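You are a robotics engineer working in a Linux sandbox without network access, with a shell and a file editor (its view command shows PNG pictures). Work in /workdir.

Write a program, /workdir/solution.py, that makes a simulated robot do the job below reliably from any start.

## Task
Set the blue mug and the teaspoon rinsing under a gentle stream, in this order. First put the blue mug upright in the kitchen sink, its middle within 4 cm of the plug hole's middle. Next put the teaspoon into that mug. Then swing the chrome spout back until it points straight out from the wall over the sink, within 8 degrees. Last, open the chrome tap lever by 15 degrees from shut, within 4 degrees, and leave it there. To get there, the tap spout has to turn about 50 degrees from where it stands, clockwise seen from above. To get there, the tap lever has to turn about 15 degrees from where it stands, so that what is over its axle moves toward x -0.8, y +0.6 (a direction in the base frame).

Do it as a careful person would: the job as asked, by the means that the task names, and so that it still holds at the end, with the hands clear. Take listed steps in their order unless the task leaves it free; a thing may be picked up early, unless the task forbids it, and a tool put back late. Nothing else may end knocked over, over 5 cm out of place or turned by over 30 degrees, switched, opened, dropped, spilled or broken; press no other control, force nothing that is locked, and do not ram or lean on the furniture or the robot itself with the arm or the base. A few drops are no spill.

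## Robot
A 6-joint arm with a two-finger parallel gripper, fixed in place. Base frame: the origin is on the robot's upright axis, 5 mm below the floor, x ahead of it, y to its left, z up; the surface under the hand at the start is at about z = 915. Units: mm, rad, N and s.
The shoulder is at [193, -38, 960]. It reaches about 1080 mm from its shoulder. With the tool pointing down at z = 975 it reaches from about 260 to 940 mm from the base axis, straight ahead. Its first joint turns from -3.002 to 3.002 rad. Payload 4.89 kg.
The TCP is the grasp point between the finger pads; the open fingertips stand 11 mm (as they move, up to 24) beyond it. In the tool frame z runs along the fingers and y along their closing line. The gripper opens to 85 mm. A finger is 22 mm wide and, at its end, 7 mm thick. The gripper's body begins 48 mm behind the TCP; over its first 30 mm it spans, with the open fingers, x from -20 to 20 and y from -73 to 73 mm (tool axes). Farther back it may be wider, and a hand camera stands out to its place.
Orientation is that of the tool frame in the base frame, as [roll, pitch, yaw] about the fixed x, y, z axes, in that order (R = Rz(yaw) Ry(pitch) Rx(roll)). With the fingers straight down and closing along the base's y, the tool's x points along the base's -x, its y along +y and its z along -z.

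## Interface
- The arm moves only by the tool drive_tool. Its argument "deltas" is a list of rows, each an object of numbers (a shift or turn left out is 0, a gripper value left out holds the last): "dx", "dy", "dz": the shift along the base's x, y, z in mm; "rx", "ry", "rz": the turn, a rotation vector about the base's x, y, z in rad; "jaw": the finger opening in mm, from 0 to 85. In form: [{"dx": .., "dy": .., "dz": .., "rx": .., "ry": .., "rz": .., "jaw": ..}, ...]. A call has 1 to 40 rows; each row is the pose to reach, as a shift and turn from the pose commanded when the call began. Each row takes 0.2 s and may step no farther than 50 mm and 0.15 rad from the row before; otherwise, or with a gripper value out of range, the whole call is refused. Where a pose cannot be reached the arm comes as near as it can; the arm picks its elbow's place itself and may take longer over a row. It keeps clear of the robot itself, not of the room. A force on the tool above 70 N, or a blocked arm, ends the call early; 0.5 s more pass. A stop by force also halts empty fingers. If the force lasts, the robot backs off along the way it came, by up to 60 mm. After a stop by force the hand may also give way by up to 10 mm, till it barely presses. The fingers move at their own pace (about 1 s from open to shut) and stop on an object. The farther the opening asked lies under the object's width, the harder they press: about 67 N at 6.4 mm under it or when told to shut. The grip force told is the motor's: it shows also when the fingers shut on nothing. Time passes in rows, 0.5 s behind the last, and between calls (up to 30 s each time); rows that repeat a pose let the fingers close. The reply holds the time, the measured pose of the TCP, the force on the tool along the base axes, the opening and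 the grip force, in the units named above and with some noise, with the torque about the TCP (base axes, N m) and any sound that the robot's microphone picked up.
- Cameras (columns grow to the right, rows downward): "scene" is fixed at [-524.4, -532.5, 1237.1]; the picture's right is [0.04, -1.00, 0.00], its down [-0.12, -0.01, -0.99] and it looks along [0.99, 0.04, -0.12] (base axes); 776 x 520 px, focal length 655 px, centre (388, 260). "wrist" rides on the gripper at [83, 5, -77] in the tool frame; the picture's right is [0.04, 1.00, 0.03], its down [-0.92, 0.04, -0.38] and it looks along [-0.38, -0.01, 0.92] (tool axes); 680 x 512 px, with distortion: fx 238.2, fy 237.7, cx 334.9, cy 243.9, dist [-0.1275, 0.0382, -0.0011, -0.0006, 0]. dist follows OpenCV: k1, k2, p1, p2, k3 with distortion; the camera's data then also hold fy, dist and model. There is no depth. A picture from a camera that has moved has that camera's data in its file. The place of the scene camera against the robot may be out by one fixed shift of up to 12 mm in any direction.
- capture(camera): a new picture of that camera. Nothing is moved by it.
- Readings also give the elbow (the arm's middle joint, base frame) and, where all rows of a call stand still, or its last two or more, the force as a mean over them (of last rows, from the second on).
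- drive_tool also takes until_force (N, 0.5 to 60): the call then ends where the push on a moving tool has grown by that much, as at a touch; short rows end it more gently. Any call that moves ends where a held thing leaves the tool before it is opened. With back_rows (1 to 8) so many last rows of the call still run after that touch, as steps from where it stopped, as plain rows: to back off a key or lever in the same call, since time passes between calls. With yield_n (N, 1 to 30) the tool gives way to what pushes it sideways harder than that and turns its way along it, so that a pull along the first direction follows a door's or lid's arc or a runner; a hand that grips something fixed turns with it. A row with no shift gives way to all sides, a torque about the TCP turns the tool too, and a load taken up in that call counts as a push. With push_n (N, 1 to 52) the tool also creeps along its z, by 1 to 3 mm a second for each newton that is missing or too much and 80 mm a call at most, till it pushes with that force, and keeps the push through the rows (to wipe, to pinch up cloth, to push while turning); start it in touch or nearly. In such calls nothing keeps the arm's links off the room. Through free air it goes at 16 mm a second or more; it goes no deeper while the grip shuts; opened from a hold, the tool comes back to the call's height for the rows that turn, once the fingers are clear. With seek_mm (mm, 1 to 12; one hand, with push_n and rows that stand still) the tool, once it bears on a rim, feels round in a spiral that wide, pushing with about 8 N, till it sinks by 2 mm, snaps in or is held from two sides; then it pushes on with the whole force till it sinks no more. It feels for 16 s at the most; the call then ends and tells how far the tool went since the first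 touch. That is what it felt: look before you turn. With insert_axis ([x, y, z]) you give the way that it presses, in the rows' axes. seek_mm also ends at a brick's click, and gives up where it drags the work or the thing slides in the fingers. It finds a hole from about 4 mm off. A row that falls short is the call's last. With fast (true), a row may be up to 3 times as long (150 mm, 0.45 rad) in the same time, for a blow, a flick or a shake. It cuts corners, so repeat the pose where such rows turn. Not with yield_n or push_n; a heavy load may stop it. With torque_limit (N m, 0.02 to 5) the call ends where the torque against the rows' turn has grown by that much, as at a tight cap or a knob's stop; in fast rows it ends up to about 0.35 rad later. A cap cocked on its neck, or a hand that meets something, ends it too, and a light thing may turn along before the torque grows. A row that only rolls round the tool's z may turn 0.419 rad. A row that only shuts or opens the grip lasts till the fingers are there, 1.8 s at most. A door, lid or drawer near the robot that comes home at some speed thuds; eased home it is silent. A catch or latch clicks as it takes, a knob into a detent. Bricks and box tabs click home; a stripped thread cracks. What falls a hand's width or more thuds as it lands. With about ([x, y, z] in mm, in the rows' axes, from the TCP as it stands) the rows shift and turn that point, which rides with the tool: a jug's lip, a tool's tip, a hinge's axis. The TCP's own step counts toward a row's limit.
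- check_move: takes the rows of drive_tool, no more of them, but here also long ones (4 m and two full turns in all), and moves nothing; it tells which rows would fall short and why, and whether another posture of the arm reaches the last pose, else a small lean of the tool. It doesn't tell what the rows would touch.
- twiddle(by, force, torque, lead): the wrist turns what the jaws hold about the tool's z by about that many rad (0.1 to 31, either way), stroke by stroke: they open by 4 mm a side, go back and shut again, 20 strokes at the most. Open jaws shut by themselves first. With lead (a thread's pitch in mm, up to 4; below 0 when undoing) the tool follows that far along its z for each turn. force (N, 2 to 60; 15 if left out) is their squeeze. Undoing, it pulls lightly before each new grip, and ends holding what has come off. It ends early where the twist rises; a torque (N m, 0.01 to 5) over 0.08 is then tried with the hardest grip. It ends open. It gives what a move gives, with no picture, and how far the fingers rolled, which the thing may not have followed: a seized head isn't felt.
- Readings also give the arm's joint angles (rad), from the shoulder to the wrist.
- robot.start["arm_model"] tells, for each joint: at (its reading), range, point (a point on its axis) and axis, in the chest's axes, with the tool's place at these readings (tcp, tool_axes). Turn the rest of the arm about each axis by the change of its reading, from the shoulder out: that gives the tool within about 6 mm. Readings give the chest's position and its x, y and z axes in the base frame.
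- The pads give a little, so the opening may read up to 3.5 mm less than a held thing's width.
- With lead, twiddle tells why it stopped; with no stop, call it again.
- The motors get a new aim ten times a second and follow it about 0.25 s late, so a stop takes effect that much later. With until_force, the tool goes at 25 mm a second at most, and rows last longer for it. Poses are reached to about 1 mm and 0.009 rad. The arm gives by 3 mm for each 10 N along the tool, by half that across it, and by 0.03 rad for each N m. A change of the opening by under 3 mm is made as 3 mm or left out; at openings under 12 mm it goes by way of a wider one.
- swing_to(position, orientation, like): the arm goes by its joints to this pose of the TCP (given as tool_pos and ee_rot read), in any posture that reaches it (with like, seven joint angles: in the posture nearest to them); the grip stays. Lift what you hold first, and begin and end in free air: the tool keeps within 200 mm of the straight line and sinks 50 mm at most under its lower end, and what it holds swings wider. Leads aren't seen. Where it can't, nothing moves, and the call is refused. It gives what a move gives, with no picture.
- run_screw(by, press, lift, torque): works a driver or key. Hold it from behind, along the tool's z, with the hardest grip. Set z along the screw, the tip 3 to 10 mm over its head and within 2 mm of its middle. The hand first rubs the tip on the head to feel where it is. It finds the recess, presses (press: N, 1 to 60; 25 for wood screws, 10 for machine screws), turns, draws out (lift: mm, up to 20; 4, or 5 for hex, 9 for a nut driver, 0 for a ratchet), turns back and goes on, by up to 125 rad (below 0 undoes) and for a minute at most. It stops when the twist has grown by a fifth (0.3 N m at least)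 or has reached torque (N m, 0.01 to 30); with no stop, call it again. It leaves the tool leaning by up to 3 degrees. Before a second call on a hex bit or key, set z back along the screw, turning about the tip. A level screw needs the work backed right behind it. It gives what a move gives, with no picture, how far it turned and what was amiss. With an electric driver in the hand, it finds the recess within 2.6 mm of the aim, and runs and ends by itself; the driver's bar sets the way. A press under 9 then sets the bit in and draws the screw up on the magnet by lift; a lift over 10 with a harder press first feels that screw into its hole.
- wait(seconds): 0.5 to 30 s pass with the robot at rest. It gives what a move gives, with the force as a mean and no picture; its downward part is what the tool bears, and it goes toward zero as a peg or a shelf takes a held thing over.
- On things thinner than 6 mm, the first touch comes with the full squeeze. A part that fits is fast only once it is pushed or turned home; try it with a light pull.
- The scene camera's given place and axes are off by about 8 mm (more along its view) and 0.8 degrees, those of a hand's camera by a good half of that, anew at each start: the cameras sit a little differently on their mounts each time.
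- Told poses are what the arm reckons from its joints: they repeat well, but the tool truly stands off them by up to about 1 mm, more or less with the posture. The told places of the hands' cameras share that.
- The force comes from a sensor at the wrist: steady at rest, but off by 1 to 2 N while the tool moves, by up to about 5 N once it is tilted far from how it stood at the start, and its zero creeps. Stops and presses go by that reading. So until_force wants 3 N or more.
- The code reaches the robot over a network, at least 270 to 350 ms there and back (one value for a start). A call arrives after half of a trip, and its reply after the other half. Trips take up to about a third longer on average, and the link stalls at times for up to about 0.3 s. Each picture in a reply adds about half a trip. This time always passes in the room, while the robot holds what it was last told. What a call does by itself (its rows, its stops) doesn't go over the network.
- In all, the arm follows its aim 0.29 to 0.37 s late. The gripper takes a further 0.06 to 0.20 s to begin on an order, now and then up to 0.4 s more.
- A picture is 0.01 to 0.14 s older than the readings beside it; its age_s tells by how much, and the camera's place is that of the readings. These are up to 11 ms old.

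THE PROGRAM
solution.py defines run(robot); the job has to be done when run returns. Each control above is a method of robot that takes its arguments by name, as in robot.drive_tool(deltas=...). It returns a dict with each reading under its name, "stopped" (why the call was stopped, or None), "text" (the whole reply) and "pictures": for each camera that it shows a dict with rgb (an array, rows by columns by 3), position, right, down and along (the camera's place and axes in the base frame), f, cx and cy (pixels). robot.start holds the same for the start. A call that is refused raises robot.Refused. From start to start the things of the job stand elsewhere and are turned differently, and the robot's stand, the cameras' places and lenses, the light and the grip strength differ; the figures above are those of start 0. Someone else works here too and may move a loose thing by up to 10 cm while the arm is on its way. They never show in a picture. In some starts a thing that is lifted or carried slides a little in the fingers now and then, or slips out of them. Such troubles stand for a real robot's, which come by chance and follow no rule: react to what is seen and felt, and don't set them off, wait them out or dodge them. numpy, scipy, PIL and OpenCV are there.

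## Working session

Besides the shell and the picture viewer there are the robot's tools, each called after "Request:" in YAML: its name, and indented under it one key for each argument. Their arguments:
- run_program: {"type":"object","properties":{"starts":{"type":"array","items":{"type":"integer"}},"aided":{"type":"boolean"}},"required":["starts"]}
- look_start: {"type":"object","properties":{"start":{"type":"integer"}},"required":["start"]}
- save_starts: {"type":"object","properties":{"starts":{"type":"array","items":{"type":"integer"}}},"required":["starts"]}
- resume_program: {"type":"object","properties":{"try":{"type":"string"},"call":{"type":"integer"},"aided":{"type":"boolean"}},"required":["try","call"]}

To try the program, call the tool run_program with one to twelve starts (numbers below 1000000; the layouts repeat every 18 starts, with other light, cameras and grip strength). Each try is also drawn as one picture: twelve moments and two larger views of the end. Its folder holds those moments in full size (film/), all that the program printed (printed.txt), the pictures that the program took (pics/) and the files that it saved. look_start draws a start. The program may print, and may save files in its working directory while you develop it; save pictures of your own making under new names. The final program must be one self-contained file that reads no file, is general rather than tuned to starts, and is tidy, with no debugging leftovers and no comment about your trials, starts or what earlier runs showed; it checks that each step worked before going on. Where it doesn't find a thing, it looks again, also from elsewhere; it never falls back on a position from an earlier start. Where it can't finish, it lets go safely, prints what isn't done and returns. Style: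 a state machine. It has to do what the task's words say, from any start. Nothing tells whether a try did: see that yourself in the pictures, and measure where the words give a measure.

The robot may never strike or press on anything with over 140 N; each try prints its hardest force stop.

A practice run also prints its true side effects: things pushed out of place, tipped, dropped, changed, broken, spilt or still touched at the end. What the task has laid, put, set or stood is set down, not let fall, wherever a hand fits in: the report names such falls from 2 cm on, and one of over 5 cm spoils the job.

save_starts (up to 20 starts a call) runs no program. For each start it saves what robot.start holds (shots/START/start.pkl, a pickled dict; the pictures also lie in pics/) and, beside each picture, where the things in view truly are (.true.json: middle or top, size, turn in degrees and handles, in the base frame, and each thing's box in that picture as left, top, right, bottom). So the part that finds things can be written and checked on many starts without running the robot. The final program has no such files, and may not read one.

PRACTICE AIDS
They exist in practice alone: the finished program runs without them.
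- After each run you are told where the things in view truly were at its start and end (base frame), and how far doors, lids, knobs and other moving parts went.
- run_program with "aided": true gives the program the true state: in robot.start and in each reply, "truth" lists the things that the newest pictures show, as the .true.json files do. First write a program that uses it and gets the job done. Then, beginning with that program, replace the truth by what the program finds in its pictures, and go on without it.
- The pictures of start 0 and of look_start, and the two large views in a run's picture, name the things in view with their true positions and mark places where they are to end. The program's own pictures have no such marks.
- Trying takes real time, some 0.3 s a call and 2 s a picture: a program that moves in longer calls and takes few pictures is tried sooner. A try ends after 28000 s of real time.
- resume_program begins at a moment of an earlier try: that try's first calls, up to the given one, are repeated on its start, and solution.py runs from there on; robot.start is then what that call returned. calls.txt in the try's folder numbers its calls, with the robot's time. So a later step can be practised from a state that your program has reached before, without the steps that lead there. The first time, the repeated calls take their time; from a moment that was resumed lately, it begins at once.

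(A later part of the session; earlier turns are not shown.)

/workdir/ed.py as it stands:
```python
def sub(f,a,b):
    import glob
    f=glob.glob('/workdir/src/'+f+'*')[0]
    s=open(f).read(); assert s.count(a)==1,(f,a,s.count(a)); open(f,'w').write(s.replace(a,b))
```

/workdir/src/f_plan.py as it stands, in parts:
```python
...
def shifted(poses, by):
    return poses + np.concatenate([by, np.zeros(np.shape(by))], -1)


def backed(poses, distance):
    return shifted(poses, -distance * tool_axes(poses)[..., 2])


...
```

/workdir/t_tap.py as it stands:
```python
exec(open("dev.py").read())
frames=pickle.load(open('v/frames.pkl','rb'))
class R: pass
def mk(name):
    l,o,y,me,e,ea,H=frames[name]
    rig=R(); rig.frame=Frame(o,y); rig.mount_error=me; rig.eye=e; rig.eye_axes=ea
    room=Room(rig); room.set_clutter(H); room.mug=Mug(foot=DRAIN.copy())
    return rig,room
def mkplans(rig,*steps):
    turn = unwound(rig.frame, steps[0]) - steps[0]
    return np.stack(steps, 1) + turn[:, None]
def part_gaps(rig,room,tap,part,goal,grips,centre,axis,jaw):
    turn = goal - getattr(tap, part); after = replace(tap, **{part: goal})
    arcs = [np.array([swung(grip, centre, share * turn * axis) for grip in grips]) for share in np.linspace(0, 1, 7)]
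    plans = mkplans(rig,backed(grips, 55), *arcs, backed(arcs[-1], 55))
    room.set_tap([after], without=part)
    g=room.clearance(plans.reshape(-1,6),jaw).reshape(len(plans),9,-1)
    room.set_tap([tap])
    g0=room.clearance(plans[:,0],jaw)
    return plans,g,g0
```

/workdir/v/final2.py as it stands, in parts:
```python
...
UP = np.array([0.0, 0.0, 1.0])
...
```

```bash
cd /workdir && cat src/g_hand.py && cat src/a_head.py && cat t_fuzz.py && cat t_dry.py && cat build.py
```

```text
class Setback(Exception):
    """A step didn't work; the text says what happened."""


class NoWay(Setback):
    """The hand can't get to where a step needs it."""


class Hand:
    """Moves the tool in the sink frame and takes its pictures."""

    def __init__(self, robot, rig, room):
        self.robot, self.rig, self.room = robot, rig, room
        self.reading = robot.start
        self.jaw = float(np.clip(self.width, 0, OPEN))
        self.load = None

    @property
    def width(self):
        return self.reading["gripper_width"]

    @property
    def holding(self):
        return self.load is not None and self.width > 1.5

    @property
    def pose(self):
        frame = self.rig.frame
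        axes = frame.axes.T @ Rotation.from_euler("xyz", self.reading["ee_rot"]).as_matrix()
        return unwound(frame, pose_from(frame.local(self.reading["tool_pos"]), axes))

    def rows(self, poses):
        """Rows of drive_tool that lead through these poses."""
        here, to_base = self.pose, self.rig.frame.axes.T
        turns = Rotation.from_matrix(tool_axes(poses) @ tool_axes(here).T).as_rotvec()
        # Beyond half a turn, a rotation vector has to go on growing rather than flip over.
        for before, turn in zip(turns, turns[1:]):
            other_way = turn * (1 - 2 * np.pi / (np.linalg.norm(turn) + 1e-9))
            if np.linalg.norm(other_way - before) < np.linalg.norm(turn - before):
                turn[:] = other_way
        moves = np.c_[(poses[:, :3] - here[:3]) @ to_base, turns @ to_base, np.full(len(poses), self.jaw)]
        return [dict(zip(("dx", "dy", "dz", "rx", "ry", "rz", "jaw"), move)) for move in moves.tolist()]

    def drive(self, poses, **options):
        """Go through the poses. Returns why the robot stopped early, or None."""
        most_rows = 40 if np.ptp(poses[:, 5]) < 2 else 24
        for part in np.array_split(poses, (len(poses) - 1) // most_rows + 1):
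            self.reading = self.robot.drive_tool(deltas=self.rows(part), **options)
            DEBUG and trace_move(self, part, options)  #DBG
            if self.reading["stopped"]:
                return self.reading["stopped"]
            if np.linalg.norm(self.pose[:3] - part[-1, :3]) > 20:
                raise Setback("the arm fell short of its aim")
        return None

    def follow(self, corners, stride=20.0, **options):
        """Go in straight legs through corner poses, expecting no contact."""
        corners = [self.pose, *corners]
        stopped = self.drive(steps_through(corners, stride), **options)
        if stopped:
            raise Setback(stopped)

    def catch_up(self, goal, direction, slack):
        """The arm gives under a load: push on in this direction until the tool lags by less than the slack."""
        direction = direction / np.linalg.norm(direction)
        for gain in (1.2, 2.0, 2.0):
            lag = (goal - self.pose)[:3] @ direction
            if lag < slack or np.linalg.norm(self.reading["force"]) > 50:
                return
            self.follow([shifted(self.pose, gain * lag * direction)], 3.0)

    def feel(self, corners, stride, force, within):
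        """Go through corner poses, the last leg in short strides, until something is touched near the end."""
        poses = np.r_[steps_through([self.pose, *corners[:-1]], 5.0), steps_through(corners[-2:], stride)]
        stopped = self.drive(poses, until_force=force) or "nothing was felt where a surface should be"
        if "as was asked" not in stopped:
            raise Setback(stopped)
        if np.linalg.norm(self.pose[:3] - corners[-1][:3]) > within:
            raise Setback("something was in the way")

    def back_out(self):
        """Draw the fingers back along themselves from whatever they are around, as far as there is room."""
        poses = backed(self.pose, np.array([[0.0], [20], [40], [60]]))
        gaps = self.room.clearance(poses, self.jaw, touching=True)
        clear = np.cumprod((gaps > np.minimum(gaps[0] - 2, 6.0)).all(1)).sum()
        self.drive(steps_through([self.pose, poses[clear - 1]], 10.0))

    def grip(self, jaw):
        if abs(jaw - self.jaw) > 1:
            self.jaw = jaw
            self.drive(np.tile(self.pose, (3, 1)))

    def allowed(self, corners):
        """Whether the arm gets through these poses without meeting the robot itself or a joint's end."""
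        poses = steps_through([self.pose, *corners])
        poses = poses[::-1][::(len(poses) + 39) // 40][::-1]
        return "fall short" not in self.robot.check_move(deltas=self.rows(poses))["text"]

    def travel(self, goal, jaw=None, then=()):
        """Go to a pose by a clear way, if the arm can go on from there through the poses in then."""
        jaw = self.jaw if jaw is None else jaw
        goal = unwound(self.rig.frame, goal)
        on_the_way = min(jaw, self.jaw)
        if min(self.room.clearance(goal[None], width, self.load).min() for width in (jaw, on_the_way)) < 0:
            return False
        self.grip(on_the_way)
        routes = self.room.routes(self.pose, goal, on_the_way, self.load)
        for corners in itertools.islice(routes, 3 if len(then) else 24):
            if self.allowed(corners[1:] + list(then)):
                self.follow(corners[1:], 40.0 if self.load is None else 25.0)
                self.grip(jaw)
                return True
        return False

    def choose(self, plans, jaw, dislike, enough=25.0, touching=False):
        """Numbers of the plans (plan, step, pose) that keep clear, the best first."""
        gaps = self.room.clearance(plans.reshape(-1, 6), jaw, self.load if not touching else None, touching)
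        gaps = gaps.reshape(len(plans), -1).min(1)
        merit = np.minimum(gaps, enough) - dislike - 1.5 * np.abs(plans[:, 0, 5] - self.pose[5])
        order = [k for k in np.argsort(-merit) if gaps[k] > 2]
        DEBUG and note("choose", len(order), len(plans), gaps.max(), *((gaps[order[0]], plans[order[0], -1]) if order else ()))  #DBG
        return [order[k] for k in (0, 1, 3, 6, 10, 16, 25, 40, 60) if k < len(order)]

    def approach(self, plans, order, jaws, what):
        """Travel to the first pose of the best plan that can be reached, and return its number."""
        for k in order:
            if any(self.travel(plans[k, 0], jaw, plans[k, 1:]) for jaw in jaws):
                return k
        raise NoWay(f"there is no clear way to {what}")

    def plans(self, *steps):
        """Arrays of poses stacked into plans, all steps on the first one's turn of the last joint."""
        turn = unwound(self.rig.frame, steps[0]) - steps[0]
        return np.stack(steps, 1) + turn[:, None]

    def look(self):
        view = View(self.rig, self.robot.capture(camera="wrist")["pictures"]["wrist"], np.clip(self.width, 0, OPEN))
        DEBUG and trace_view(self, view)  #DBG
        return view

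    def look_at(self, target, distance, lean, toward, side=None):
        """A view of a point from about this direction; side is the wanted spin from the heading."""
        leans, towards, spins, distances = grid(
            np.clip(lean + np.radians([-20, -10, 0, 10, 20]), 0, 1.4), toward + np.radians(np.arange(-45, 46, 15)),
            np.radians(np.arange(0, 360, 30)), distance * np.array([1, 1.25, 1.6])).reshape(-1, 4).T
        poses = make_pose(target, towards + spins, leans, towards)
        sight = np.min([self.room.to_rest(backed(poses, back)[:, :3]) for back in (90, 130, 170)], 0)
        poses = shifted(backed(poses, distances[:, None]), -tool_axes(poses) @ self.rig.eye)
        dislike = 30 * np.abs(leans - lean) + 30 * np.abs(towards - toward) * np.sin(lean) + 20 * distances / distance
        dislike += np.maximum(25 - sight, 0)
        if side is not None:
            dislike += 40 * np.abs(wrap(spins - side))
        plans = self.plans(poses)
        self.approach(plans, self.choose(plans, OPEN, dislike, enough=30.0), [OPEN], "a place to look from")
        return self.look()
"""Rinse the blue mug and the teaspoon: mug into the sink, spoon into the mug, spout, lever."""
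import collections
import contextlib
import enum
import itertools
from dataclasses import dataclass, replace

import cv2
import numpy as np
from scipy import ndimage, optimize, spatial
from scipy.spatial.transform import Rotation

UP = np.array([0.0, 0.0, 1.0])
OPEN = 85.0

# The sink unit in its own frame (mm): origin over the bowl's middle at counter height, x toward the wall.
COUNTER_GUESS = 912.0
MOUTH, MOUTH_CORNER = np.array([184.0, 229.0]), 52.0
BOWL, FLOOR = np.array([173.0, 218.0]), -170.0
RIM_FRONT, RIM_BACK, RIM_SIDE = -225.0, 283.0, 268.0
COUNTER_FRONT, WALL = -315.0, 305.0
DRAIN = np.array([30.0, 0.0, FLOOR])

# The counter left of the sink is mapped from pictures; the arm keeps out of the boxes around it.
CELL, TALLEST, FAR = 6.0, 310.0, 5000.0
MAP_X, MAP_Y = np.arange(-330, 301, CELL), np.arange(240, 841, CELL)
ON_COUNTER = np.outer(MAP_X > COUNTER_FRONT, MAP_Y > RIM_SIDE)
KEEP_OUT = [((WALL, -FAR, -FAR), (FAR, FAR, FAR)),
            ((-70, -FAR, 590), (FAR, FAR, FAR)),
            ((COUNTER_FRONT, -FAR, -FAR), (FAR, -RIM_SIDE - 20, TALLEST)),
            ((COUNTER_FRONT, MAP_Y[-1], -FAR), (FAR, FAR, TALLEST))]

# The robot: where its first two axes meet (base frame), and balls that fill its hand (tool frame).
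SHOULDER = (60.0, 0.0, 960.0)
HAND_BALLS = np.array([(0, 0, -115, 41), (0, 0, -150, 42), (0, 0, -190, 44), (0, 0, -228, 46), (0, 0, -264, 46),
                       (-44, 0, -80, 20), (-44, 0, -100, 20), (55, 0, -108, 16)], float)


def heading(angle):
    """Level unit vector(s) at this angle from the x axis."""
    return np.stack([np.cos(angle), np.sin(angle), np.zeros_like(angle)], -1)


def wrap(angle):
    return (angle + np.pi) % (2 * np.pi) - np.pi


def about_z(angle):
    return Rotation.from_rotvec(np.multiply.outer(angle, UP)).as_matrix()


def grid(*axes):
    """All combinations of the axes' values, with the coordinates last."""
    return np.stack(np.meshgrid(*axes, indexing="ij"), -1).astype(float)


def level_grid(x0, x1, y0, y1, step, z=0.0):
    return grid(np.arange(x0, x1, step), np.arange(y0, y1, step), [z])[:, :, 0]


def blur(image, sigma):
    return cv2.GaussianBlur(image.astype(np.float32), (0, 0), sigma)


def descend(misfit, start, step):
    """The nearest minimum of a function whose unknowns are all in about millimetres."""
    simplex = start + np.r_[np.zeros((1, len(start))), step * np.eye(len(start))]
    return optimize.minimize(misfit, start, method="Nelder-Mead",
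                             options=dict(initial_simplex=simplex, xatol=0.1, fatol=1e-3)).x


def fingertip(jaw):
    """How far the fingertips stand beyond the TCP at this opening."""
    return np.sqrt(57.0 ** 2 - (jaw / 2 - 6.0) ** 2) - 33.0


def gripper_balls(jaw):
    """Balls (x, y, z, radius; tool frame) that fill the fingers and the palm."""
    half, tip = jaw / 2, fingertip(jaw)
    side = [(x, half + 4, tip - back, 6) for x in (-6, 6) for back in (5, 14)]
    side += [(0, half + 8, tip - 27, 12), (0, half + 13, tip - 44, 17), (0, half * 0.6 + 34, tip - 64, 17),
             (0, half * 0.3 + 44, -68, 17), (0, 46, -85, 17), (0, half * 0.5 + 12, -48, 20)]
    return np.array(side + [(x, -y, z, r) for x, y, z, r in side] + [(0, 0, -84, 37)], float)
src=open('t_dry.py').read().split("if __name__")[0]; exec(src)
import sys
Job.amiss_over_mug=lambda s:None
CUR={}
fit_mug=lambda v,m,r,**k:replace(m,score=1)
def fit_spoon(v,s): return replace(CUR['spoon'],score=1)
_travel=Hand.travel
def travel(self,*a,**k):
    CUR['tr']=True; CUR['from']=self.pose[:3]; CUR['to']=a[0][:3]
    try: return _travel(self,*a,**k)
    finally: CUR['tr']=False
Hand.travel=travel
def trace_move(hand,part,options):
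    poses=steps_through([CUR['last'],*part],6.0); CUR['last']=part[-1]
    balls=np.vstack([gripper_balls(hand.jaw),HAND_BALLS,np.r_[hand.rig.eye-12*hand.rig.eye_axes[2],24]]+([] if hand.load is None else [hand.load]))
    P=Posture(hand.rig.frame,poses); ac,ar=P.balls()
    c=np.concatenate([poses[:,None,:3]+balls[:,:3]@tool_axes(poses).swapaxes(1,2),ac],1); r=np.r_[balls[:,3],ar]
    g=np.inf
    for x,y,R_,h in CUR['cyl']:
        a=np.hypot(c[...,0]-x,c[...,1]-y)-R_; b=c[...,2]-h
        g=np.minimum(g,np.hypot(np.maximum(a,0),np.maximum(b,0))+np.minimum(np.maximum(a,b),0)-r)
    key='travel' if CUR['tr'] else 'work'
    if g.min()<CUR[key][0]: CUR[key]=(round(g.min()),CUR['st'])
    CUR['roll']=max(CUR['roll'],np.abs(P.roll).max())
def work(seed):
    rng=np.random.default_rng(seed); name=names[seed%len(names)]
    j=mkjob(name,make_pose([-190,350,340])); j.robot.hold=5.; out=[]
    H=frames[name][-1].copy(); cells=grid(MAP_X, MAP_Y, [0])[:, :, 0]
    def free(p,r): return not (H[np.linalg.norm(cells[...,:2]-p[:2],axis=-1)<r]>0).any()
    for _ in range(999):
        sp=Spoon(np.array([rng.uniform(-270,60),rng.uniform(300,470),0]),rng.uniform(0,6.28))
        if all(free(b,b[3]+8) and b[0]>-305 and b[1]>275 for b in sp.balls()): break
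    for _ in range(999):
        mug=Mug(np.array([rng.uniform(-230,30),rng.uniform(340,600),0]),handle=rng.uniform(0,6.3))
        if all(free(b,28) for b in mug.balls()[::4]) and np.linalg.norm(sp.balls()[:,:2]-mug.foot[:2],axis=1).min()>90: break
    cyl=[]
    for _ in range(300):
        near=(sp.middle,mug.foot)[len(cyl)%2]; p=near+rng.uniform(60,170)*heading(rng.uniform(0,6.3)); r,h=rng.uniform(30,50),rng.uniform(90,190)
        if p[0]>-280 and p[1]>275+r and free(p,r+10) and np.linalg.norm(sp.balls()[:,:2]-p[:2],axis=1).min()>r+25 and np.linalg.norm(mug.balls()[:,:2]-p[:2],axis=1).min()>r+40:
            cyl.append((p[0],p[1],r,h)); H[np.linalg.norm(cells[...,:2]-p[:2],axis=-1)<r]=h
            if len(cyl)==2: break
    if not cyl: cyl=[(0,2000,1,1)]
    CUR.update(cyl=cyl,travel=(99,''),work=(99,''),roll=0,tr=False,last=j.hand.pose,spoon=sp)
    j.room.set_clutter(H); j.footprints=H>0; j.mug=j.room.mug=mug
    def step(f,n):
        CUR['st']=n
        try: r=f()
        except Setback as e: out.append(f'FAIL {n} {e}'); return None
        return r
    t=time.time()
    step(j.pick_mug,'pm') and step(j.place_mug,'plm')
    j.hand.load=None; j.mug=j.room.mug=Mug(DRAIN.copy(),handle=rng.uniform(0,6.3))
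    st=State.FIND_SPOON
    for _ in range(16):
        j.visits[st]+=1
        if st is State.FIND_SPOON:
            s=CUR['spoon']
            if not step(lambda:[j.hand.look_at(s.middle,200,.3,t) for t in (2,.6,-.3,-1.7)[:2+2*(seed%2)]],'look'): break
            j.spoon=Spoon(s.middle+np.r_[rng.normal(0,2,2),0],s.yaw+rng.normal(0,.04)); st=State.PICK_SPOON; continue
        LOG.clear(); was=st; st=step(getattr(j,st.value),st.name)
        if was in(State.SHIFT_SPOON,State.DRAG_SPOON) and st is State.FIND_SPOON:
            m=[l for l in LOG if l[0]=='slide'][-1][1]; s=CUR['spoon']; CUR['spoon']=Spoon(s.middle+m[0]*heading(m[1]),s.yaw+m[2]); out.append(was.name[:5])
        if st in (None,State.CHECK_SPOON): break
    else: out.append('FAIL loop')
    return seed,CUR['travel'],CUR['work'],round(CUR['roll'],2),round(time.time()-t),sp.middle[:2].round(),round(np.degrees(sp.yaw)),out
names=[n for n in frames if n[:3]=='009']
if __name__=='__main__':
    import multiprocessing as mp
    with mp.Pool(2) as p: Rs=p.map(work,range(int(sys.argv[1]),int(sys.argv[2])),1)
    for r in Rs:
        if r[1][0]<8 or r[2][0]<2 or r[3]>3.03 or any('FAIL' in o for o in r[-1]) or len(r[-1])>1: print(*r)
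    print(len(Rs),'shift',sum('SHIFT' in r[-1] for r in Rs),'drag',sum('DRAG_' in r[-1] for r in Rs),'fail',sum(any('FAIL' in o for o in r[-1]) for r in Rs),np.percentile([r[1][0] for r in Rs],[0,5,25,50]))
exec(open('t_tap.py').read())
import sys
def trace_move(*a): pass
def trace_view(*a): pass
LOG=[]
def note(*a): LOG.append(a)
class Fake:
    class Refused(Exception): pass
    def __init__(s,rig,pose):
        s.p=rig.frame.origin+rig.frame.axes@pose[:3]; s.R=rig.frame.axes@tool_axes(pose); s.w=85.; s.hold=22.; s.rows=0
        s.start=s.read()
    def read(s): return dict(tool_pos=s.p,ee_rot=Rotation.from_matrix(s.R).as_euler('xyz'),gripper_width=s.w,finger_force=30,stopped=None,force=[0,0,0],text='')
    def check_move(s,deltas): return dict(text='')
    def drive_tool(s,deltas,**k):
        d=deltas[-1]; s.p=s.p+[d['dx'],d['dy'],d['dz']]; s.R=Rotation.from_rotvec([d['rx'],d['ry'],d['rz']]).as_matrix()@s.R; s.w=max(d['jaw'],s.hold); s.rows+=len(deltas)
        r=s.read()
        return r
def feel(self,corners,stride,force,within):
    self.follow([corners[-2] if within==17 else corners[-1]+ (corners[-2]-corners[-1])*0.5])
Hand.feel=feel
Hand.look=lambda s:None
fit_spout=lambda v,t:replace(t,score=1)
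fit_lever=lambda v,t:replace(t,score=1)
def mkjob(name,pose):
    rig,room=mk(name); j=Job.__new__(Job); j.robot=Fake(rig,pose); j.rig=rig; j.room=room; j.hand=Hand(j.robot,rig,room)
    j.visits=collections.Counter(); j.tap=Tap(spout=np.radians(51.5)); room.set_tap([j.tap]); j.mug=room.mug; j.regrips=0
    return j
def tapwork(name):
    j=mkjob(name,make_pose([-60,40,200])); out=[]
    def step(f):
        LOG.clear(); n=j.robot.rows; t=time.time()
        try: f()
        except Setback as e: out.append(f'FAIL {e}'); return
        c=[l for l in LOG if l[0]=='choose']
        out.append(f"{min(l[1] for l in c)}/{min(l[4] for l in c):.0f}/{j.robot.rows-n}r/{time.time()-t:.0f}s"+(str(c[0][5][3:]) if len(c)==1 else ''))
    step(lambda:[j.hand.look_at(DRAIN+70*UP,240,l,t) for l,t in((.5,.4),(.5,-1.2),(.1,0))])
    step(j.measure_spout); step(j.swing_spout); j.tap=replace(j.tap,spout=0.); step(j.measure_spout)
    step(j.check_lever); step(j.turn_lever); j.tap=replace(j.tap,lever=LEVER_GOAL); step(j.check_lever)
    out.append(j.hand.travel(make_pose([-170, 40, 260])))
    return frames[name][0],out
if __name__=='__main__':
    import multiprocessing as mp
    names=list({f[0]:n for n,f in frames.items()}.values())
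    with mp.Pool(4) as p:
        for r in sorted(p.map(tapwork,names)): print(*r)
import glob,sys
s=''.join(open(f).read() for f in sorted(glob.glob('/workdir/src/*.py')))
if 'final' in sys.argv: s=''.join(l for l in s.splitlines(True) if '#DBG' not in l)
else: s+=open('/workdir/dbg_tail.txt').read()
open('/workdir/solution.py','w').write(s);compile(s,'solution.py','exec')
```

```bash
cd /workdir && cat ed.py && cp dbg_plain.txt dbg_tail.txt && python3 - <<'E'
from ed import sub
sub('h','''        plans = hand.plans(*(shifted(upended, mug.foot + share * aside + z * UP - tip) for share, z in
                             ((0, 215), (0, mug.height + 30), (0, mug.height - 25), (1, 20), (1, 5))))
''','''        way_in = [shifted(upended, mug.foot + share * aside + z * UP - tip) for share, z in
                  ((0, 215), (0, mug.height + 30), (0, mug.height - 25), (1, 20), (1, 5))]
        plans = hand.plans(*way_in, backed(way_in[-1], 45), shifted(backed(way_in[-1], 45), 70 * UP))
''')
sub('h','''        plans = hand.plans(backed(shifted(pinches, 24 * UP), 35), shifted(pinches, 24 * UP), pinches,
                           (pinches + theres) / 2, theres, backed(shifted(theres, 24 * UP), 35))
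''','''        plans = hand.plans(backed(shifted(pinches, 24 * UP), 35), shifted(pinches, 24 * UP),
                           *np.linspace(pinches, theres, 5), backed(shifted(theres, 24 * UP), 35))
''')
sub('h','plan[4] + hand.pose - plan[2]','plan[-2] + hand.pose - plan[2]')
E
python3 build.py && OMP_NUM_THREADS=1 timeout 560 python3 t_fuzz.py 0 200
```

```text
def sub(f,a,b):
    import glob
    f=glob.glob('/workdir/src/'+f+'*')[0]
    s=open(f).read(); assert s.count(a)==1,(f,a,s.count(a)); open(f,'w').write(s.replace(a,b))
5 (29, 'look') (44, 'pm') 2.96 1 [ -4. 437.] 185 ['FAIL DRAG_SPOON there is no clear way to the teaspoon']
8 (24, 'plm') (25, 'pm') 2.95 1 [-162.  468.] 115 ['FAIL DRAG_SPOON there is no clear way to the teaspoon']
44 (7, 'PICK_SPOON') (12, 'PICK_SPOON') 2.1 1 [-230.  344.] 146 []
46 (6, 'PICK_SPOON') (4, 'PICK_SPOON') 2.73 1 [-65. 459.] 31 []
63 (4, 'PICK_SPOON') (5, 'PICK_SPOON') 2.08 1 [-85. 469.] 71 []
67 (24, 'PLACE_SPOON') (-3, 'SHIFT_SPOON') 1.24 1 [-133.  322.] 185 ['SHIFT']
72 (7, 'plm') (44, 'pm') 1.2 2 [-232.  422.] 112 []
74 (32, 'look') (40, 'pm') 1.53 1 [-13. 387.] 346 ['FAIL DRAG_SPOON there is no clear way to the teaspoon']
76 (3, 'PICK_SPOON') (6, 'PICK_SPOON') 2.92 2 [ -4. 468.] 246 ['DRAG_', 'DRAG_']
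91 (29, 'look') (31, 'pm') 1.5 1 [-170.  364.] 281 ['FAIL DRAG_SPOON there is no clear way to the teaspoon']
103 (28, 'look') (40, 'pm') 1.38 1 [-175.  412.] 252 ['FAIL DRAG_SPOON there is no clear way to the teaspoon']
113 (2, 'PICK_SPOON') (6, 'PICK_SPOON') 2.84 1 [-106.  329.] 16 []
115 (5, 'PICK_SPOON') (6, 'PICK_SPOON') 1.78 1 [-119.  322.] 155 []
127 (19, 'plm') (16, 'DRAG_SPOON') 1.85 2 [ 30. 354.] 211 ['DRAG_', 'SHIFT']
141 (3, 'PICK_SPOON') (-1, 'PICK_SPOON') 1.91 1 [-27. 470.] 1 []
159 (6, 'PLACE_SPOON') (4, 'PICK_SPOON') 2.06 3 [ -3. 398.] 130 ['DRAG_']
169 (7, 'PICK_SPOON') (10, 'PICK_SPOON') 1.64 1 [-113.  430.] 166 []
171 (2, 'PICK_SPOON') (2, 'PICK_SPOON') 1.75 1 [-236.  429.] 195 []
175 (15, 'plm') (31, 'PICK_SPOON') 1.87 4 [-163.  421.] 279 ['DRAG_', 'SHIFT', 'SHIFT']
199 (29, 'plm') (29, 'pm') 2.66 1 [-226.  393.] 359 ['FAIL DRAG_SPOON there is no room to slide the teaspoon']
200 shift 58 drag 12 fail 6 [ 2.  7. 15. 23.]
```

```bash
cd /workdir && OMP_NUM_THREADS=1 timeout 560 python3 t_dry.py | cut -c1-220; python3 build.py final; grep -nE "DEBUG|DBG|note\(|open\(|pickle" solution.py; awk 'length>120' solution.py; python3 -c "import solution"; wc -l solution.py; cp solution.py v/final3.py; python3 -m pyflakes solution.py 2>&1 | head
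```

```text
0 ['966/79/19r/0s', '439/79/81r/0s', '66/34/150r/0s[-0.93 -0.65 -0.96]', '439/79/87r/0s', '515/35/32r/1s', '80/22/68r/2s[ 0.34 -1.08 -2.73]', '505/31/55r/1s', True]
1 ['953/72/19r/0s', '424/116/34r/0s', '61/28/130r/0s[-0.93 -0.65 -0.96]', '424/83/40r/0s', '496/40/40r/1s', '74/22/70r/0s[ 0.31 -1.    0.41]', '487/39/80r/1s', True]
2 ['932/70/19r/0s', '437/112/34r/0s', '48/27/133r/0s[-0.98 -0.57 -1.05]', '437/79/42r/0s', '501/33/30r/1s', '60/20/82r/1s[ 0.25 -1.11  0.3 ]', '487/33/42r/1s', True]
3 ['946/73/19r/0s', '443/112/34r/0s', '42/26/133r/0s[-0.98 -0.57 -1.05]', '443/77/42r/0s', '500/30/24r/1s', '60/20/83r/1s[ 0.25 -1.11  0.3 ]', '483/34/28r/1s', True]
4 ['940/68/19r/0s', '440/83/81r/0s', '63/34/150r/0s[-0.93 -0.65 -0.96]', '440/83/89r/1s', '511/36/46r/1s', '80/22/71r/3s[ 0.34 -1.08  0.42]', '496/41/80r/1s', True]
5 ['950/73/19r/0s', '425/117/34r/0s', '57/26/130r/0s[-0.93 -0.65 -0.96]', '425/83/40r/0s', '503/41/26r/1s', '72/22/78r/1s[ 0.31 -1.    0.41]', '491/35/80r/1s', True]
6 ['946/73/19r/0s', '420/119/34r/0s', '46/35/133r/0s[-0.98 -0.57 -1.05]', '420/87/42r/0s', '484/38/26r/1s', '68/21/78r/1s[ 0.3  -1.1   0.36]', '470/32/32r/1s', True]
7 ['957/74/19r/0s', '415/119/34r/0s', '55/25/131r/0s[-0.93 -0.65 -0.96]', '415/86/40r/0s', '496/30/26r/1s', '70/22/77r/1s[ 0.31 -1.    0.41]', '486/30/80r/1s', True]
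8 ['946/69/19r/0s', '411/113/34r/0s', '54/26/131r/0s[-0.93 -0.65 -0.96]', '411/83/42r/1s', '498/35/26r/1s', '72/22/78r/1s[ 0.31 -1.    0.41]', '483/35/80r/2s', True]
9 ['946/69/19r/0s', '415/119/34r/0s', '59/28/130r/0s[-0.93 -0.65 -0.96]', '415/88/40r/0s', '489/33/50r/1s', '76/21/73r/0s[ 0.34 -1.08  0.42]', '480/32/83r/2s', True]
10 ['948/73/19r/0s', '414/42/34r/0s', '46/24/125r/0s[-0.86 -0.6  -0.96]', '414/39/42r/1s', '479/31/26r/1s', '70/21/74r/3s[ 0.3  -1.1   0.36]', '468/31/31r/1s', True]
11 ['936/77/19r/0s', '447/121/34r/0s', '46/26/132r/0s[-0.98 -0.57 -1.05]', '447/86/42r/0s', '510/31/24r/1s', '60/20/82r/1s[ 0.25 -1.11  0.3 ]', '498/30/32r/1s', True]
12 ['923/67/19r/0s', '439/114/34r/0s', '44/26/133r/0s[-0.98 -0.57 -1.05]', '439/84/42r/0s', '495/31/30r/1s', '60/20/83r/1s[ 0.25 -1.11  0.3 ]', '482/31/42r/1s', True]
13 ['953/70/19r/0s', '412/114/34r/0s', '52/26/130r/0s[-0.93 -0.65 -0.96]', '412/82/42r/1s', '499/38/32r/1s', '72/22/70r/1s[ 0.31 -1.    0.41]', '483/35/80r/1s', True]
14 ['946/75/19r/0s', '421/118/34r/0s', '48/34/132r/0s[-0.98 -0.57 -1.05]', '421/86/42r/0s', '487/38/26r/1s', '68/21/78r/1s[ 0.3  -1.1   0.36]', '472/38/37r/1s', True]
15 ['933/71/19r/0s', '460/113/34r/0s', '54/33/132r/0s[-0.98 -0.57 -1.05]', '460/80/42r/0s', '504/41/26r/0s', '68/20/77r/1s[ 0.3  -1.1   0.36]', '491/34/79r/1s', True]
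16 ['961/77/19r/0s', '431/119/34r/0s', '60/28/131r/0s[-0.93 -0.65 -0.96]', '431/85/40r/0s', '502/29/24r/0s', '74/22/80r/0s[ 0.31 -1.    0.41]', '490/36/80r/1s', True]
17 ['958/76/19r/0s', '414/121/34r/0s', '57/28/131r/0s[-0.93 -0.65 -0.96]', '414/88/40r/0s', '489/31/26r/0s', '74/21/78r/0s[ 0.34 -1.08  0.42]', '477/30/81r/1s', True]
1559 solution.py
python3.13: No module named pyflakes
```

Request:
run_program:
  starts: [9000,9006,9008,9010,9012,9013,9014,9017,9001,9003,9005,9015]

```text
start 9000: the program ran to its end; ended at 489 s after 270 calls; force stops 0; side effects: none; picture: runs/026_start9000/film.png
truly, at the start (base frame, mm): mug middle [688.0, -16.0, 962.0], turned 26.0 degrees; sink bowl inside top [336.0, -547.0, 745.0], turned -131.0 degrees; teaspoon middle [472.0, -181.0, 922.0], turned 24.0 degrees; tap spout middle [438.0, -713.0, 1187.0], turned to 50.0 degrees (shut 0.0, open 60.0); tap lever middle [476.0, -745.0, 987.0], turned to 0.0 degrees (shut 0.0, open 40.0); cereal bowl middle [-144.0, -757.0, 949.0], turned -157.0 degrees
truly, at the end (base frame, mm): mug middle [377.0, -559.0, 792.0], turned 24.0 degrees; sink bowl inside top [336.0, -547.0, 745.0], turned -131.0 degrees; teaspoon middle [352.0, -570.0, 809.0], turned 20.0 degrees; tap spout middle [456.0, -649.0, 1187.0], turned to -0.5 degrees (shut 0.0, open 60.0); tap lever middle [472.0, -742.0, 986.0], turned to 14.5 degrees (shut 0.0, open 40.0)
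truly, parts that move: tap spout turns from 0 (shut) to 60 (open) degrees: 50 at the start, -0.5 to 50 on the way, -0.5 at the end; tap lever turns from 0 (shut) to 40 (open) degrees: 0 at the start, 0 to 14.5 on the way, 14.5 at the end; kettle lid turns from 0 (shut) to 82 (open) degrees: -0 at the start, -0 to -0 on the way, -0 at the end; kettle switch turns from 0 (shut) to 14 (open) degrees: 0 at the start, 0 to 0 on the way, 0 at the end; toaster browning dial turns from 0 (shut) to 250 (open) degrees: 100 at the start, 100 to 100 on the way, 100 at the end; toaster cancel button slides from 0 (shut) to 2 (open) mm: -0 at the start, -0 to -0 on the way, -0 at the end; toaster lever slides from 0 (shut) to 76 (open) mm: -0 at the start, -0 to -0 on the way, -0 at the end
pick_mug: the mug is no longer there
Done.

start 9006: the program ran to its end; ended at 484 s after 275 calls; force stops 0; side effects: none; picture: runs/026_start9006/film.png
truly, at the start (base frame, mm): mug middle [495.0, 277.0, 954.0], turned 169.0 degrees; sink bowl inside top [703.0, -262.0, 736.0], turned -90.0 degrees; teaspoon middle [677.0, 110.0, 914.0], turned -12.0 degrees; tap spout middle [888.0, -321.0, 1179.0], turned to 50.0 degrees (shut 0.0, open 60.0); tap lever middle [938.0, -321.0, 978.0], turned to 0.0 degrees (shut 0.0, open 40.0)
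truly, at the end (base frame, mm): mug middle [714.0, -258.0, 784.0], turned 170.0 degrees; teaspoon middle [738.0, -255.0, 801.0], turned -134.0 degrees; tap spout middle [860.0, -262.0, 1179.0], turned to 0.3 degrees (shut 0.0, open 60.0); tap lever middle [933.0, -321.0, 978.0], turned to 15.0 degrees (shut 0.0, open 40.0)
truly, parts that move: tap spout turns from 0 (shut) to 60 (open) degrees: 50 at the start, 0.3 to 50 on the way, 0.3 at the end; tap lever turns from 0 (shut) to 40 (open) degrees: 0 at the start, 0 to 15 on the way, 15 at the end; kettle lid turns from 0 (shut) to 82 (open) degrees: -0 at the start, -0 to -0 on the way, -0 at the end; kettle switch turns from 0 (shut) to 14 (open) degrees: 0 at the start, 0 to 0 on the way, 0 at the end; toaster lever slides from 0 (shut) to 76 (open) mm: -0 at the start, -0 to -0 on the way, -0 at the end; toaster browning dial turns from 0 (shut) to 250 (open) degrees: 100 at the start, 100 to 100 on the way, 100 at the end; toaster cancel button slides from 0 (shut) to 2 (open) mm: -0 at the start, -0 to -0 on the way, -0 at the end
pick_mug: the mug is no longer there
Done.

start 9008: the program ran to its end; ended at 394 s after 211 calls; force stops 0; side effects: none; picture: runs/026_start9008/film.png
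truly, at the start (base frame, mm): mug middle [702.0, -135.0, 954.0], turned -40.0 degrees; sink bowl inside top [381.0, -581.0, 736.0], turned -128.0 degrees; teaspoon middle [477.0, -143.0, 913.0], turned -125.0 degrees; tap spout middle [489.0, -743.0, 1179.0], turned to 50.0 degrees (shut 0.0, open 60.0); tap lever middle [528.0, -774.0, 978.0], turned to 0.0 degrees (shut 0.0, open 40.0)
truly, at the end (base frame, mm): mug middle [420.0, -612.0, 784.0], turned -39.0 degrees; sink bowl inside top [381.0, -581.0, 736.0], turned -128.0 degrees; teaspoon middle [415.0, -599.0, 801.0], turned -165.0 degrees; tap spout middle [504.0, -679.0, 1179.0], turned to 0.3 degrees (shut 0.0, open 60.0); tap lever middle [524.0, -771.0, 978.0], turned to 14.7 degrees (shut 0.0, open 40.0)
truly, parts that move: tap spout turns from 0 (shut) to 60 (open) degrees: 50 at the start, 0.3 to 50 on the way, 0.3 at the end; tap lever turns from 0 (shut) to 40 (open) degrees: 0 at the start, 0 to 14.7 on the way, 14.7 at the end; kettle lid turns from 0 (shut) to 82 (open) degrees: -0 at the start, -0 to -0 on the way, -0 at the end; kettle switch turns from 0 (shut) to 14 (open) degrees: 0 at the start, 0 to 0 on the way, 0 at the end; toaster browning dial turns from 0 (shut) to 250 (open) degrees: 100 at the start, 100 to 100 on the way, 100 at the end; toaster lever slides from 0 (shut) to 76 (open) mm: -0 at the start, -0 to -0 on the way, -0 at the end; toaster cancel button slides from 0 (shut) to 2 (open) mm: -0 at the start, -0 to -0 on the way, -0 at the end
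Done.

start 9010: the program ran to its end; ended at 460 s after 263 calls; force stops 0; side effects: none; picture: runs/026_start9010/film.png
truly, at the start (base frame, mm): mug middle [641.0, 333.0, 963.0], turned -3.0 degrees; sink bowl inside top [721.0, -198.0, 745.0], turned -85.0 degrees; teaspoon middle [689.0, 135.0, 923.0], turned -69.0 degrees; tap spout middle [910.0, -241.0, 1188.0], turned to 50.0 degrees (shut 0.0, open 60.0); tap lever middle [960.0, -236.0, 987.0], turned to 0.0 degrees (shut 0.0, open 40.0)
truly, at the end (base frame, mm): mug middle [769.0, -195.0, 793.0], turned 2.0 degrees; sink bowl inside top [721.0, -198.0, 745.0], turned -85.0 degrees; teaspoon middle [765.0, -178.0, 816.0], turned -129.0 degrees; tap spout middle [877.0, -185.0, 1188.0], turned to 0.5 degrees (shut 0.0, open 60.0); tap lever middle [955.0, -237.0, 987.0], turned to 16.2 degrees (shut 0.0, open 40.0); toilet roll middle [501.0, 150.0, 964.0], turned -110.0 degrees
truly, parts that move: tap spout turns from 0 (shut) to 60 (open) degrees: 50 at the start, 0.5 to 50 on the way, 0.5 at the end; tap lever turns from 0 (shut) to 40 (open) degrees: 0 at the start, 0 to 16.2 on the way, 16.2 at the end; kettle lid turns from 0 (shut) to 82 (open) degrees: -0 at the start, -0 to -0 on the way, -0 at the end; kettle switch turns from 0 (shut) to 14 (open) degrees: 0 at the start, 0 to 0 on the way, 0 at the end; toaster lever slides from 0 (shut) to 76 (open) mm: -0 at the start, -0 to -0 on the way, -0 at the end; toaster browning dial turns from 0 (shut) to 250 (open) degrees: 100 at the start, 100 to 100 on the way, 100 at the end; toaster cancel button slides from 0 (shut) to 2 (open) mm: -0 at the start, -0 to -0 on the way, -0 at the end
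pick_mug: the mug is no longer there
Done.

start 9012: the program ran to its end; ended at 371 s after 208 calls; force stops 0; side effects: none; picture: runs/026_start9012/film.png
truly, at the start (base frame, mm): mug middle [658.0, 256.0, 962.0], turned 10.0 degrees; sink bowl inside top [679.0, -223.0, 745.0], turned -92.0 degrees; teaspoon middle [447.0, 201.0, 922.0], turned -177.0 degrees; tap spout middle [862.0, -290.0, 1187.0], turned to 50.0 degrees (shut 0.0, open 60.0); tap lever middle [912.0, -291.0, 987.0], turned to 0.0 degrees (shut 0.0, open 40.0)
truly, at the end (base frame, mm): mug middle [729.0, -221.0, 792.0], turned 17.0 degrees; sink bowl inside top [679.0, -223.0, 745.0], turned -92.0 degrees; tap spout middle [837.0, -225.0, 1187.0], turned to -3.2 degrees (shut 0.0, open 60.0); tap lever middle [907.0, -291.0, 986.0], turned to 14.4 degrees (shut 0.0, open 40.0); energy drink can middle [748.0, 123.0, 976.0], turned 158.0 degrees
truly, parts that move: tap spout turns from 0 (shut) to 60 (open) degrees: 50 at the start, -3.2 to 50 on the way, -3.2 at the end; tap lever turns from 0 (shut) to 40 (open) degrees: 0 at the start, 0 to 14.4 on the way, 14.4 at the end; kettle switch turns from 0 (shut) to 14 (open) degrees: -0 at the start, -0 to -0 on the way, -0 at the end; kettle lid turns from 0 (shut) to 82 (open) degrees: -0 at the start, -0 to -0 on the way, -0 at the end; toaster browning dial turns from 0 (shut) to 250 (open) degrees: 100 at the start, 100 to 100 on the way, 100 at the end; toaster lever slides from 0 (shut) to 76 (open) mm: -0 at the start, -0 to -0 on the way, -0 at the end; third spray bottle trigger turns from 0 (shut) to 20 (open) degrees: -0 at the start, -0 to -0 on the way, -0 at the end; toaster cancel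 button slides from 0 (shut) to 2 (open) mm: -0 at the start, -0 to -0 on the way, -0 at the end
Done.

start 9013: the program ran to its end; ended at 539 s after 308 calls; force stops 0; side effects: none; picture: runs/026_start9013/film.png
truly, at the start (base frame, mm): mug middle [506.0, 360.0, 951.0], turned 180.0 degrees; sink bowl inside top [701.0, -193.0, 734.0], turned -84.0 degrees; teaspoon middle [458.0, 123.0, 911.0], turned -24.0 degrees; tap spout middle [891.0, -233.0, 1176.0], turned to 50.0 degrees (shut 0.0, open 60.0); tap lever middle [941.0, -228.0, 975.0], turned to 0.0 degrees (shut 0.0, open 40.0)
truly, at the end (base frame, mm): mug middle [714.0, -189.0, 781.0], turned 180.0 degrees; teaspoon middle [730.0, -197.0, 798.0], turned 70.0 degrees; tap spout middle [857.0, -175.0, 1176.0], turned to -1.0 degrees (shut 0.0, open 60.0); tap lever middle [936.0, -229.0, 975.0], turned to 14.3 degrees (shut 0.0, open 40.0); lid middle [594.0, 203.0, 1028.0], turned 32.0 degrees; stain powder tub middle [594.0, 203.0, 966.0], turned 32.0 degrees
truly, parts that move: tap spout turns from 0 (shut) to 60 (open) degrees: 50 at the start, -1 to 50 on the way, -1 at the end; tap lever turns from 0 (shut) to 40 (open) degrees: 0 at the start, 0 to 14.3 on the way, 14.3 at the end; second spray bottle trigger turns from 0 (shut) to 20 (open) degrees: -0 at the start, -0 to -0 on the way, -0 at the end; kettle lid turns from 0 (shut) to 82 (open) degrees: -0 at the start, -0 to -0 on the way, -0 at the end; kettle switch turns from 0 (shut) to 14 (open) degrees: 0 at the start, 0 to 0 on the way, 0 at the end; toaster browning dial turns from 0 (shut) to 250 (open) degrees: 100 at the start, 100 to 100 on the way, 100 at the end; toaster lever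 slides from 0 (shut) to 76 (open) mm: -0 at the start, -0 to -0 on the way, -0 at the end; toaster cancel button slides from 0 (shut) to 2 (open) mm: -0 at the start, -0 to -0 on the way, -0 at the end
pick_mug: the mug is no longer there
find_mug: no upright blue mug is in sight
Done.

start 9014: the program ran to its end; ended at 387 s after 213 calls; force stops 0; side effects: none; picture: runs/026_start9014/film.png
truly, at the start (base frame, mm): mug middle [620.0, 134.0, 960.0], turned 14.0 degrees; sink bowl inside top [666.0, -324.0, 743.0], turned -96.0 degrees; teaspoon middle [656.0, 7.0, 920.0], turned -8.0 degrees; tap spout middle [843.0, -404.0, 1185.0], turned to 50.0 degrees (shut 0.0, open 60.0); tap lever middle [893.0, -409.0, 984.0], turned to 0.0 degrees (shut 0.0, open 40.0)
truly, at the end (base frame, mm): mug middle [715.0, -324.0, 790.0], turned 14.0 degrees; sink bowl inside top [666.0, -324.0, 743.0], turned -96.0 degrees; teaspoon middle [690.0, -333.0, 807.0], turned 38.0 degrees; tap spout middle [822.0, -341.0, 1185.0], turned to -0.6 degrees (shut 0.0, open 60.0); tap lever middle [888.0, -409.0, 984.0], turned to 15.0 degrees (shut 0.0, open 40.0); lid middle [636.0, -669.0, 1066.0], turned -41.0 degrees
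truly, parts that move: tap spout turns from 0 (shut) to 60 (open) degrees: 50 at the start, -0.6 to 50 on the way, -0.6 at the end; tap lever turns from 0 (shut) to 40 (open) degrees: 0 at the start, 0 to 15 on the way, 15 at the end; kettle switch turns from 0 (shut) to 14 (open) degrees: 0 at the start, 0 to 0 on the way, 0 at the end; kettle lid turns from 0 (shut) to 82 (open) degrees: -0 at the start, -0 to -0 on the way, -0 at the end; toaster browning dial turns from 0 (shut) to 250 (open) degrees: 100 at the start, 100 to 100 on the way, 100 at the end; toaster lever slides from 0 (shut) to 76 (open) mm: -0 at the start, -0 to -0 on the way, -0 at the end; toaster cancel button slides from 0 (shut) to 2 (open) mm: -0 at the start, -0 to -0 on the way, -0 at the end
Done.

start 9017: the program ran to its end; ended at 442 s after 245 calls; force stops 0; side effects: none; picture: runs/026_start9017/film.png
truly, at the start (base frame, mm): mug middle [644.0, 86.0, 949.0], turned 117.0 degrees; sink bowl inside top [656.0, -299.0, 732.0], turned -93.0 degrees; teaspoon middle [492.0, 105.0, 909.0], turned 67.0 degrees; tap spout middle [837.0, -369.0, 1174.0], turned to 50.0 degrees (shut 0.0, open 60.0); tap lever middle [887.0, -372.0, 974.0], turned to 0.0 degrees (shut 0.0, open 40.0); energy drink can middle [426.0, 292.0, 963.0], turned -158.0 degrees; kettle lid middle [785.0, 212.0, 1116.0], turned to -0.0 degrees (shut 0.0, open 82.0); kettle switch middle [675.0, 206.0, 940.0], turned to 0.0 degrees (shut 0.0, open 14.0); mug middle [627.0, 331.0, 949.0], turned -43.0 degrees; kettle middle [773.0, 187.0, 1016.0], turned -115.0 degrees
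truly, at the end (base frame, mm): mug middle [678.0, -285.0, 779.0], turned 118.0 degrees; sink bowl inside top [656.0, -299.0, 732.0], turned -93.0 degrees; teaspoon middle [684.0, -309.0, 796.0], turned 75.0 degrees; tap spout middle [813.0, -308.0, 1174.0], turned to 0.1 degrees (shut 0.0, open 60.0); tap lever middle [882.0, -372.0, 973.0], turned to 16.8 degrees (shut 0.0, open 40.0)
truly, parts that move: tap spout turns from 0 (shut) to 60 (open) degrees: 50 at the start, 0.1 to 50 on the way, 0.1 at the end; tap lever turns from 0 (shut) to 40 (open) degrees: 0 at the start, 0 to 16.8 on the way, 16.8 at the end; kettle lid turns from 0 (shut) to 82 (open) degrees: -0 at the start, -0 to -0 on the way, -0 at the end; kettle switch turns from 0 (shut) to 14 (open) degrees: 0 at the start, 0 to 0 on the way, 0 at the end; toaster lever slides from 0 (shut) to 76 (open) mm: -0 at the start, -0 to -0 on the way, -0 at the end; toaster browning dial turns from 0 (shut) to 250 (open) degrees: 100 at the start, 100 to 100 on the way, 100 at the end; toaster cancel button slides from 0 (shut) to 2 (open) mm: -0 at the start, -0 to -0 on the way, -0 at the end
place_spoon: stopped in row 1: the held thing left the tool; the commanded pose is now the measured one
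Done.

start 9001: the program ran to its end; ended at 396 s after 212 calls; force stops 0; side effects: none; picture: runs/026_start9001/film.png
truly, at the start (base frame, mm): mug middle [260.0, 551.0, 958.0], turned -44.0 degrees; sink bowl inside top [649.0, 245.0, 740.0], turned -45.0 degrees; teaspoon middle [248.0, 349.0, 917.0], turned -38.0 degrees; tap spout middle [822.0, 333.0, 1183.0], turned to 50.0 degrees (shut 0.0, open 60.0); tap lever middle [858.0, 368.0, 982.0], turned to 0.0 degrees (shut 0.0, open 40.0)
truly, at the end (base frame, mm): mug middle [685.0, 255.0, 788.0], turned -46.0 degrees; sink bowl inside top [649.0, 245.0, 740.0], turned -45.0 degrees; teaspoon middle [670.0, 276.0, 805.0], turned -74.0 degrees; tap spout middle [760.0, 357.0, 1183.0], turned to -1.1 degrees (shut 0.0, open 60.0); tap lever middle [855.0, 365.0, 982.0], turned to 14.3 degrees (shut 0.0, open 40.0); noodle cup middle [406.0, 486.0, 963.0], turned 77.0 degrees
truly, parts that move: tap spout turns from 0 (shut) to 60 (open) degrees: 50 at the start, -1.1 to 50 on the way, -1.1 at the end; tap lever turns from 0 (shut) to 40 (open) degrees: 0 at the start, 0 to 14.3 on the way, 14.3 at the end; kettle lid turns from 0 (shut) to 82 (open) degrees: -0 at the start, -0 to -0 on the way, -0 at the end; kettle switch turns from 0 (shut) to 14 (open) degrees: 0 at the start, 0 to 0 on the way, 0 at the end; toaster browning dial turns from 0 (shut) to 250 (open) degrees: 100 at the start, 100 to 100 on the way, 100 at the end; toaster lever slides from 0 (shut) to 76 (open) mm: -0 at the start, -0 to -0 on the way, -0 at the end; toaster cancel button slides from 0 (shut) to 2 (open) mm: -0 at the start, -0 to -0 on the way, -0 at the end
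Done.

start 9003: the program ran to its end; ended at 580 s after 320 calls; force stops 0; side effects: none; picture: runs/026_start9003/film.png
truly, at the start (base frame, mm): mug middle [374.0, 411.0, 957.0], turned 132.0 degrees; sink bowl inside top [708.0, 243.0, 740.0], turned -50.0 degrees; teaspoon middle [513.0, 527.0, 917.0], turned 143.0 degrees; tap spout middle [888.0, 315.0, 1182.0], turned to 50.0 degrees (shut 0.0, open 60.0); tap lever middle [927.0, 347.0, 982.0], turned to 0.0 degrees (shut 0.0, open 40.0)
truly, at the end (base frame, mm): mug middle [730.0, 280.0, 787.0], turned 103.0 degrees; sink bowl inside top [708.0, 243.0, 740.0], turned -50.0 degrees; teaspoon middle [744.0, 242.0, 811.0], turned 116.0 degrees; tap spout middle [828.0, 344.0, 1182.0], turned to -0.6 degrees (shut 0.0, open 60.0); tap lever middle [923.0, 344.0, 981.0], turned to 14.8 degrees (shut 0.0, open 40.0)
truly, parts that move: tap spout turns from 0 (shut) to 60 (open) degrees: 50 at the start, -0.6 to 50 on the way, -0.6 at the end; tap lever turns from 0 (shut) to 40 (open) degrees: 0 at the start, 0 to 14.8 on the way, 14.8 at the end; kettle switch turns from 0 (shut) to 14 (open) degrees: 0 at the start, 0 to 0 on the way, 0 at the end; kettle lid turns from 0 (shut) to 82 (open) degrees: -0 at the start, -0 to -0 on the way, -0 at the end; toaster browning dial turns from 0 (shut) to 250 (open) degrees: 100 at the start, 100 to 100 on the way, 100 at the end; toaster lever slides from 0 (shut) to 76 (open) mm: -0 at the start, -0 to -0 on the way, -0 at the end; toaster cancel button slides from 0 (shut) to 2 (open) mm: -0 at the start, -0 to -0 on the way, -0 at the end
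place_spoon: stopped in row 8: the held thing left the tool; the commanded pose is now the measured one
Done.

start 9005: the program ran to its end; ended at 394 s after 211 calls; force stops 0; side effects: none; picture: runs/026_start9005/film.png
truly, at the start (base frame, mm): mug middle [574.0, 208.0, 949.0], turned -96.0 degrees; sink bowl inside top [640.0, -277.0, 731.0], turned -94.0 degrees; teaspoon middle [445.0, 153.0, 908.0], turned 131.0 degrees; tap spout middle [820.0, -349.0, 1173.0], turned to 50.0 degrees (shut 0.0, open 60.0); tap lever middle [870.0, -352.0, 973.0], turned to 0.0 degrees (shut 0.0, open 40.0)
truly, at the end (base frame, mm): mug middle [663.0, -295.0, 779.0], turned -113.0 degrees; sink bowl inside top [640.0, -277.0, 731.0], turned -94.0 degrees; teaspoon middle [670.0, -287.0, 796.0], turned 90.0 degrees; tap spout middle [796.0, -287.0, 1173.0], turned to -0.3 degrees (shut 0.0, open 60.0); tap lever middle [865.0, -352.0, 972.0], turned to 16.1 degrees (shut 0.0, open 40.0)
truly, parts that move: tap spout turns from 0 (shut) to 60 (open) degrees: 50 at the start, -0.3 to 50 on the way, -0.3 at the end; tap lever turns from 0 (shut) to 40 (open) degrees: 0 at the start, 0 to 16.1 on the way, 16.1 at the end; kettle switch turns from 0 (shut) to 14 (open) degrees: 0 at the start, 0 to 0 on the way, 0 at the end; kettle lid turns from 0 (shut) to 82 (open) degrees: -0 at the start, -0 to -0 on the way, -0 at the end; toaster browning dial turns from 0 (shut) to 250 (open) degrees: 100 at the start, 100 to 100 on the way, 100 at the end; toaster lever slides from 0 (shut) to 76 (open) mm: -0 at the start, -0 to -0 on the way, -0 at the end; toaster cancel button slides from 0 (shut) to 2 (open) mm: -0 at the start, -0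 to -0 on the way, -0 at the end
Done.

start 9015: the program ran to its end; ended at 461 s after 257 calls; force stops 0; side effects: none; picture: runs/026_start9015/film.png
truly, at the start (base frame, mm): mug middle [555.0, 278.0, 948.0], turned -170.0 degrees; sink bowl inside top [651.0, -130.0, 730.0], turned -85.0 degrees; teaspoon middle [511.0, 169.0, 908.0], turned -18.0 degrees; tap spout middle [840.0, -172.0, 1173.0], turned to 50.0 degrees (shut 0.0, open 60.0); tap lever middle [890.0, -167.0, 972.0], turned to 0.0 degrees (shut 0.0, open 40.0)
truly, at the end (base frame, mm): mug middle [665.0, -128.0, 778.0], turned -171.0 degrees; sink bowl inside top [651.0, -130.0, 730.0], turned -85.0 degrees; teaspoon middle [687.0, -118.0, 795.0], turned -131.0 degrees; tap spout middle [807.0, -115.0, 1173.0], turned to 0.1 degrees (shut 0.0, open 60.0); tap lever middle [885.0, -168.0, 972.0], turned to 15.3 degrees (shut 0.0, open 40.0)
truly, parts that move: tap spout turns from 0 (shut) to 60 (open) degrees: 50 at the start, 0.1 to 50 on the way, 0.1 at the end; tap lever turns from 0 (shut) to 40 (open) degrees: 0 at the start, 0 to 15.3 on the way, 15.3 at the end; kettle lid turns from 0 (shut) to 82 (open) degrees: -0 at the start, -0 to -0 on the way, -0 at the end; kettle switch turns from 0 (shut) to 14 (open) degrees: 0 at the start, 0 to 0 on the way, 0 at the end; toaster lever slides from 0 (shut) to 76 (open) mm: -0 at the start, -0 to -0 on the way, -0 at the end; toaster browning dial turns from 0 (shut) to 250 (open) degrees: 100 at the start, 100 to 100 on the way, 100 at the end
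pick_mug: the mug is no longer there
Done.
```

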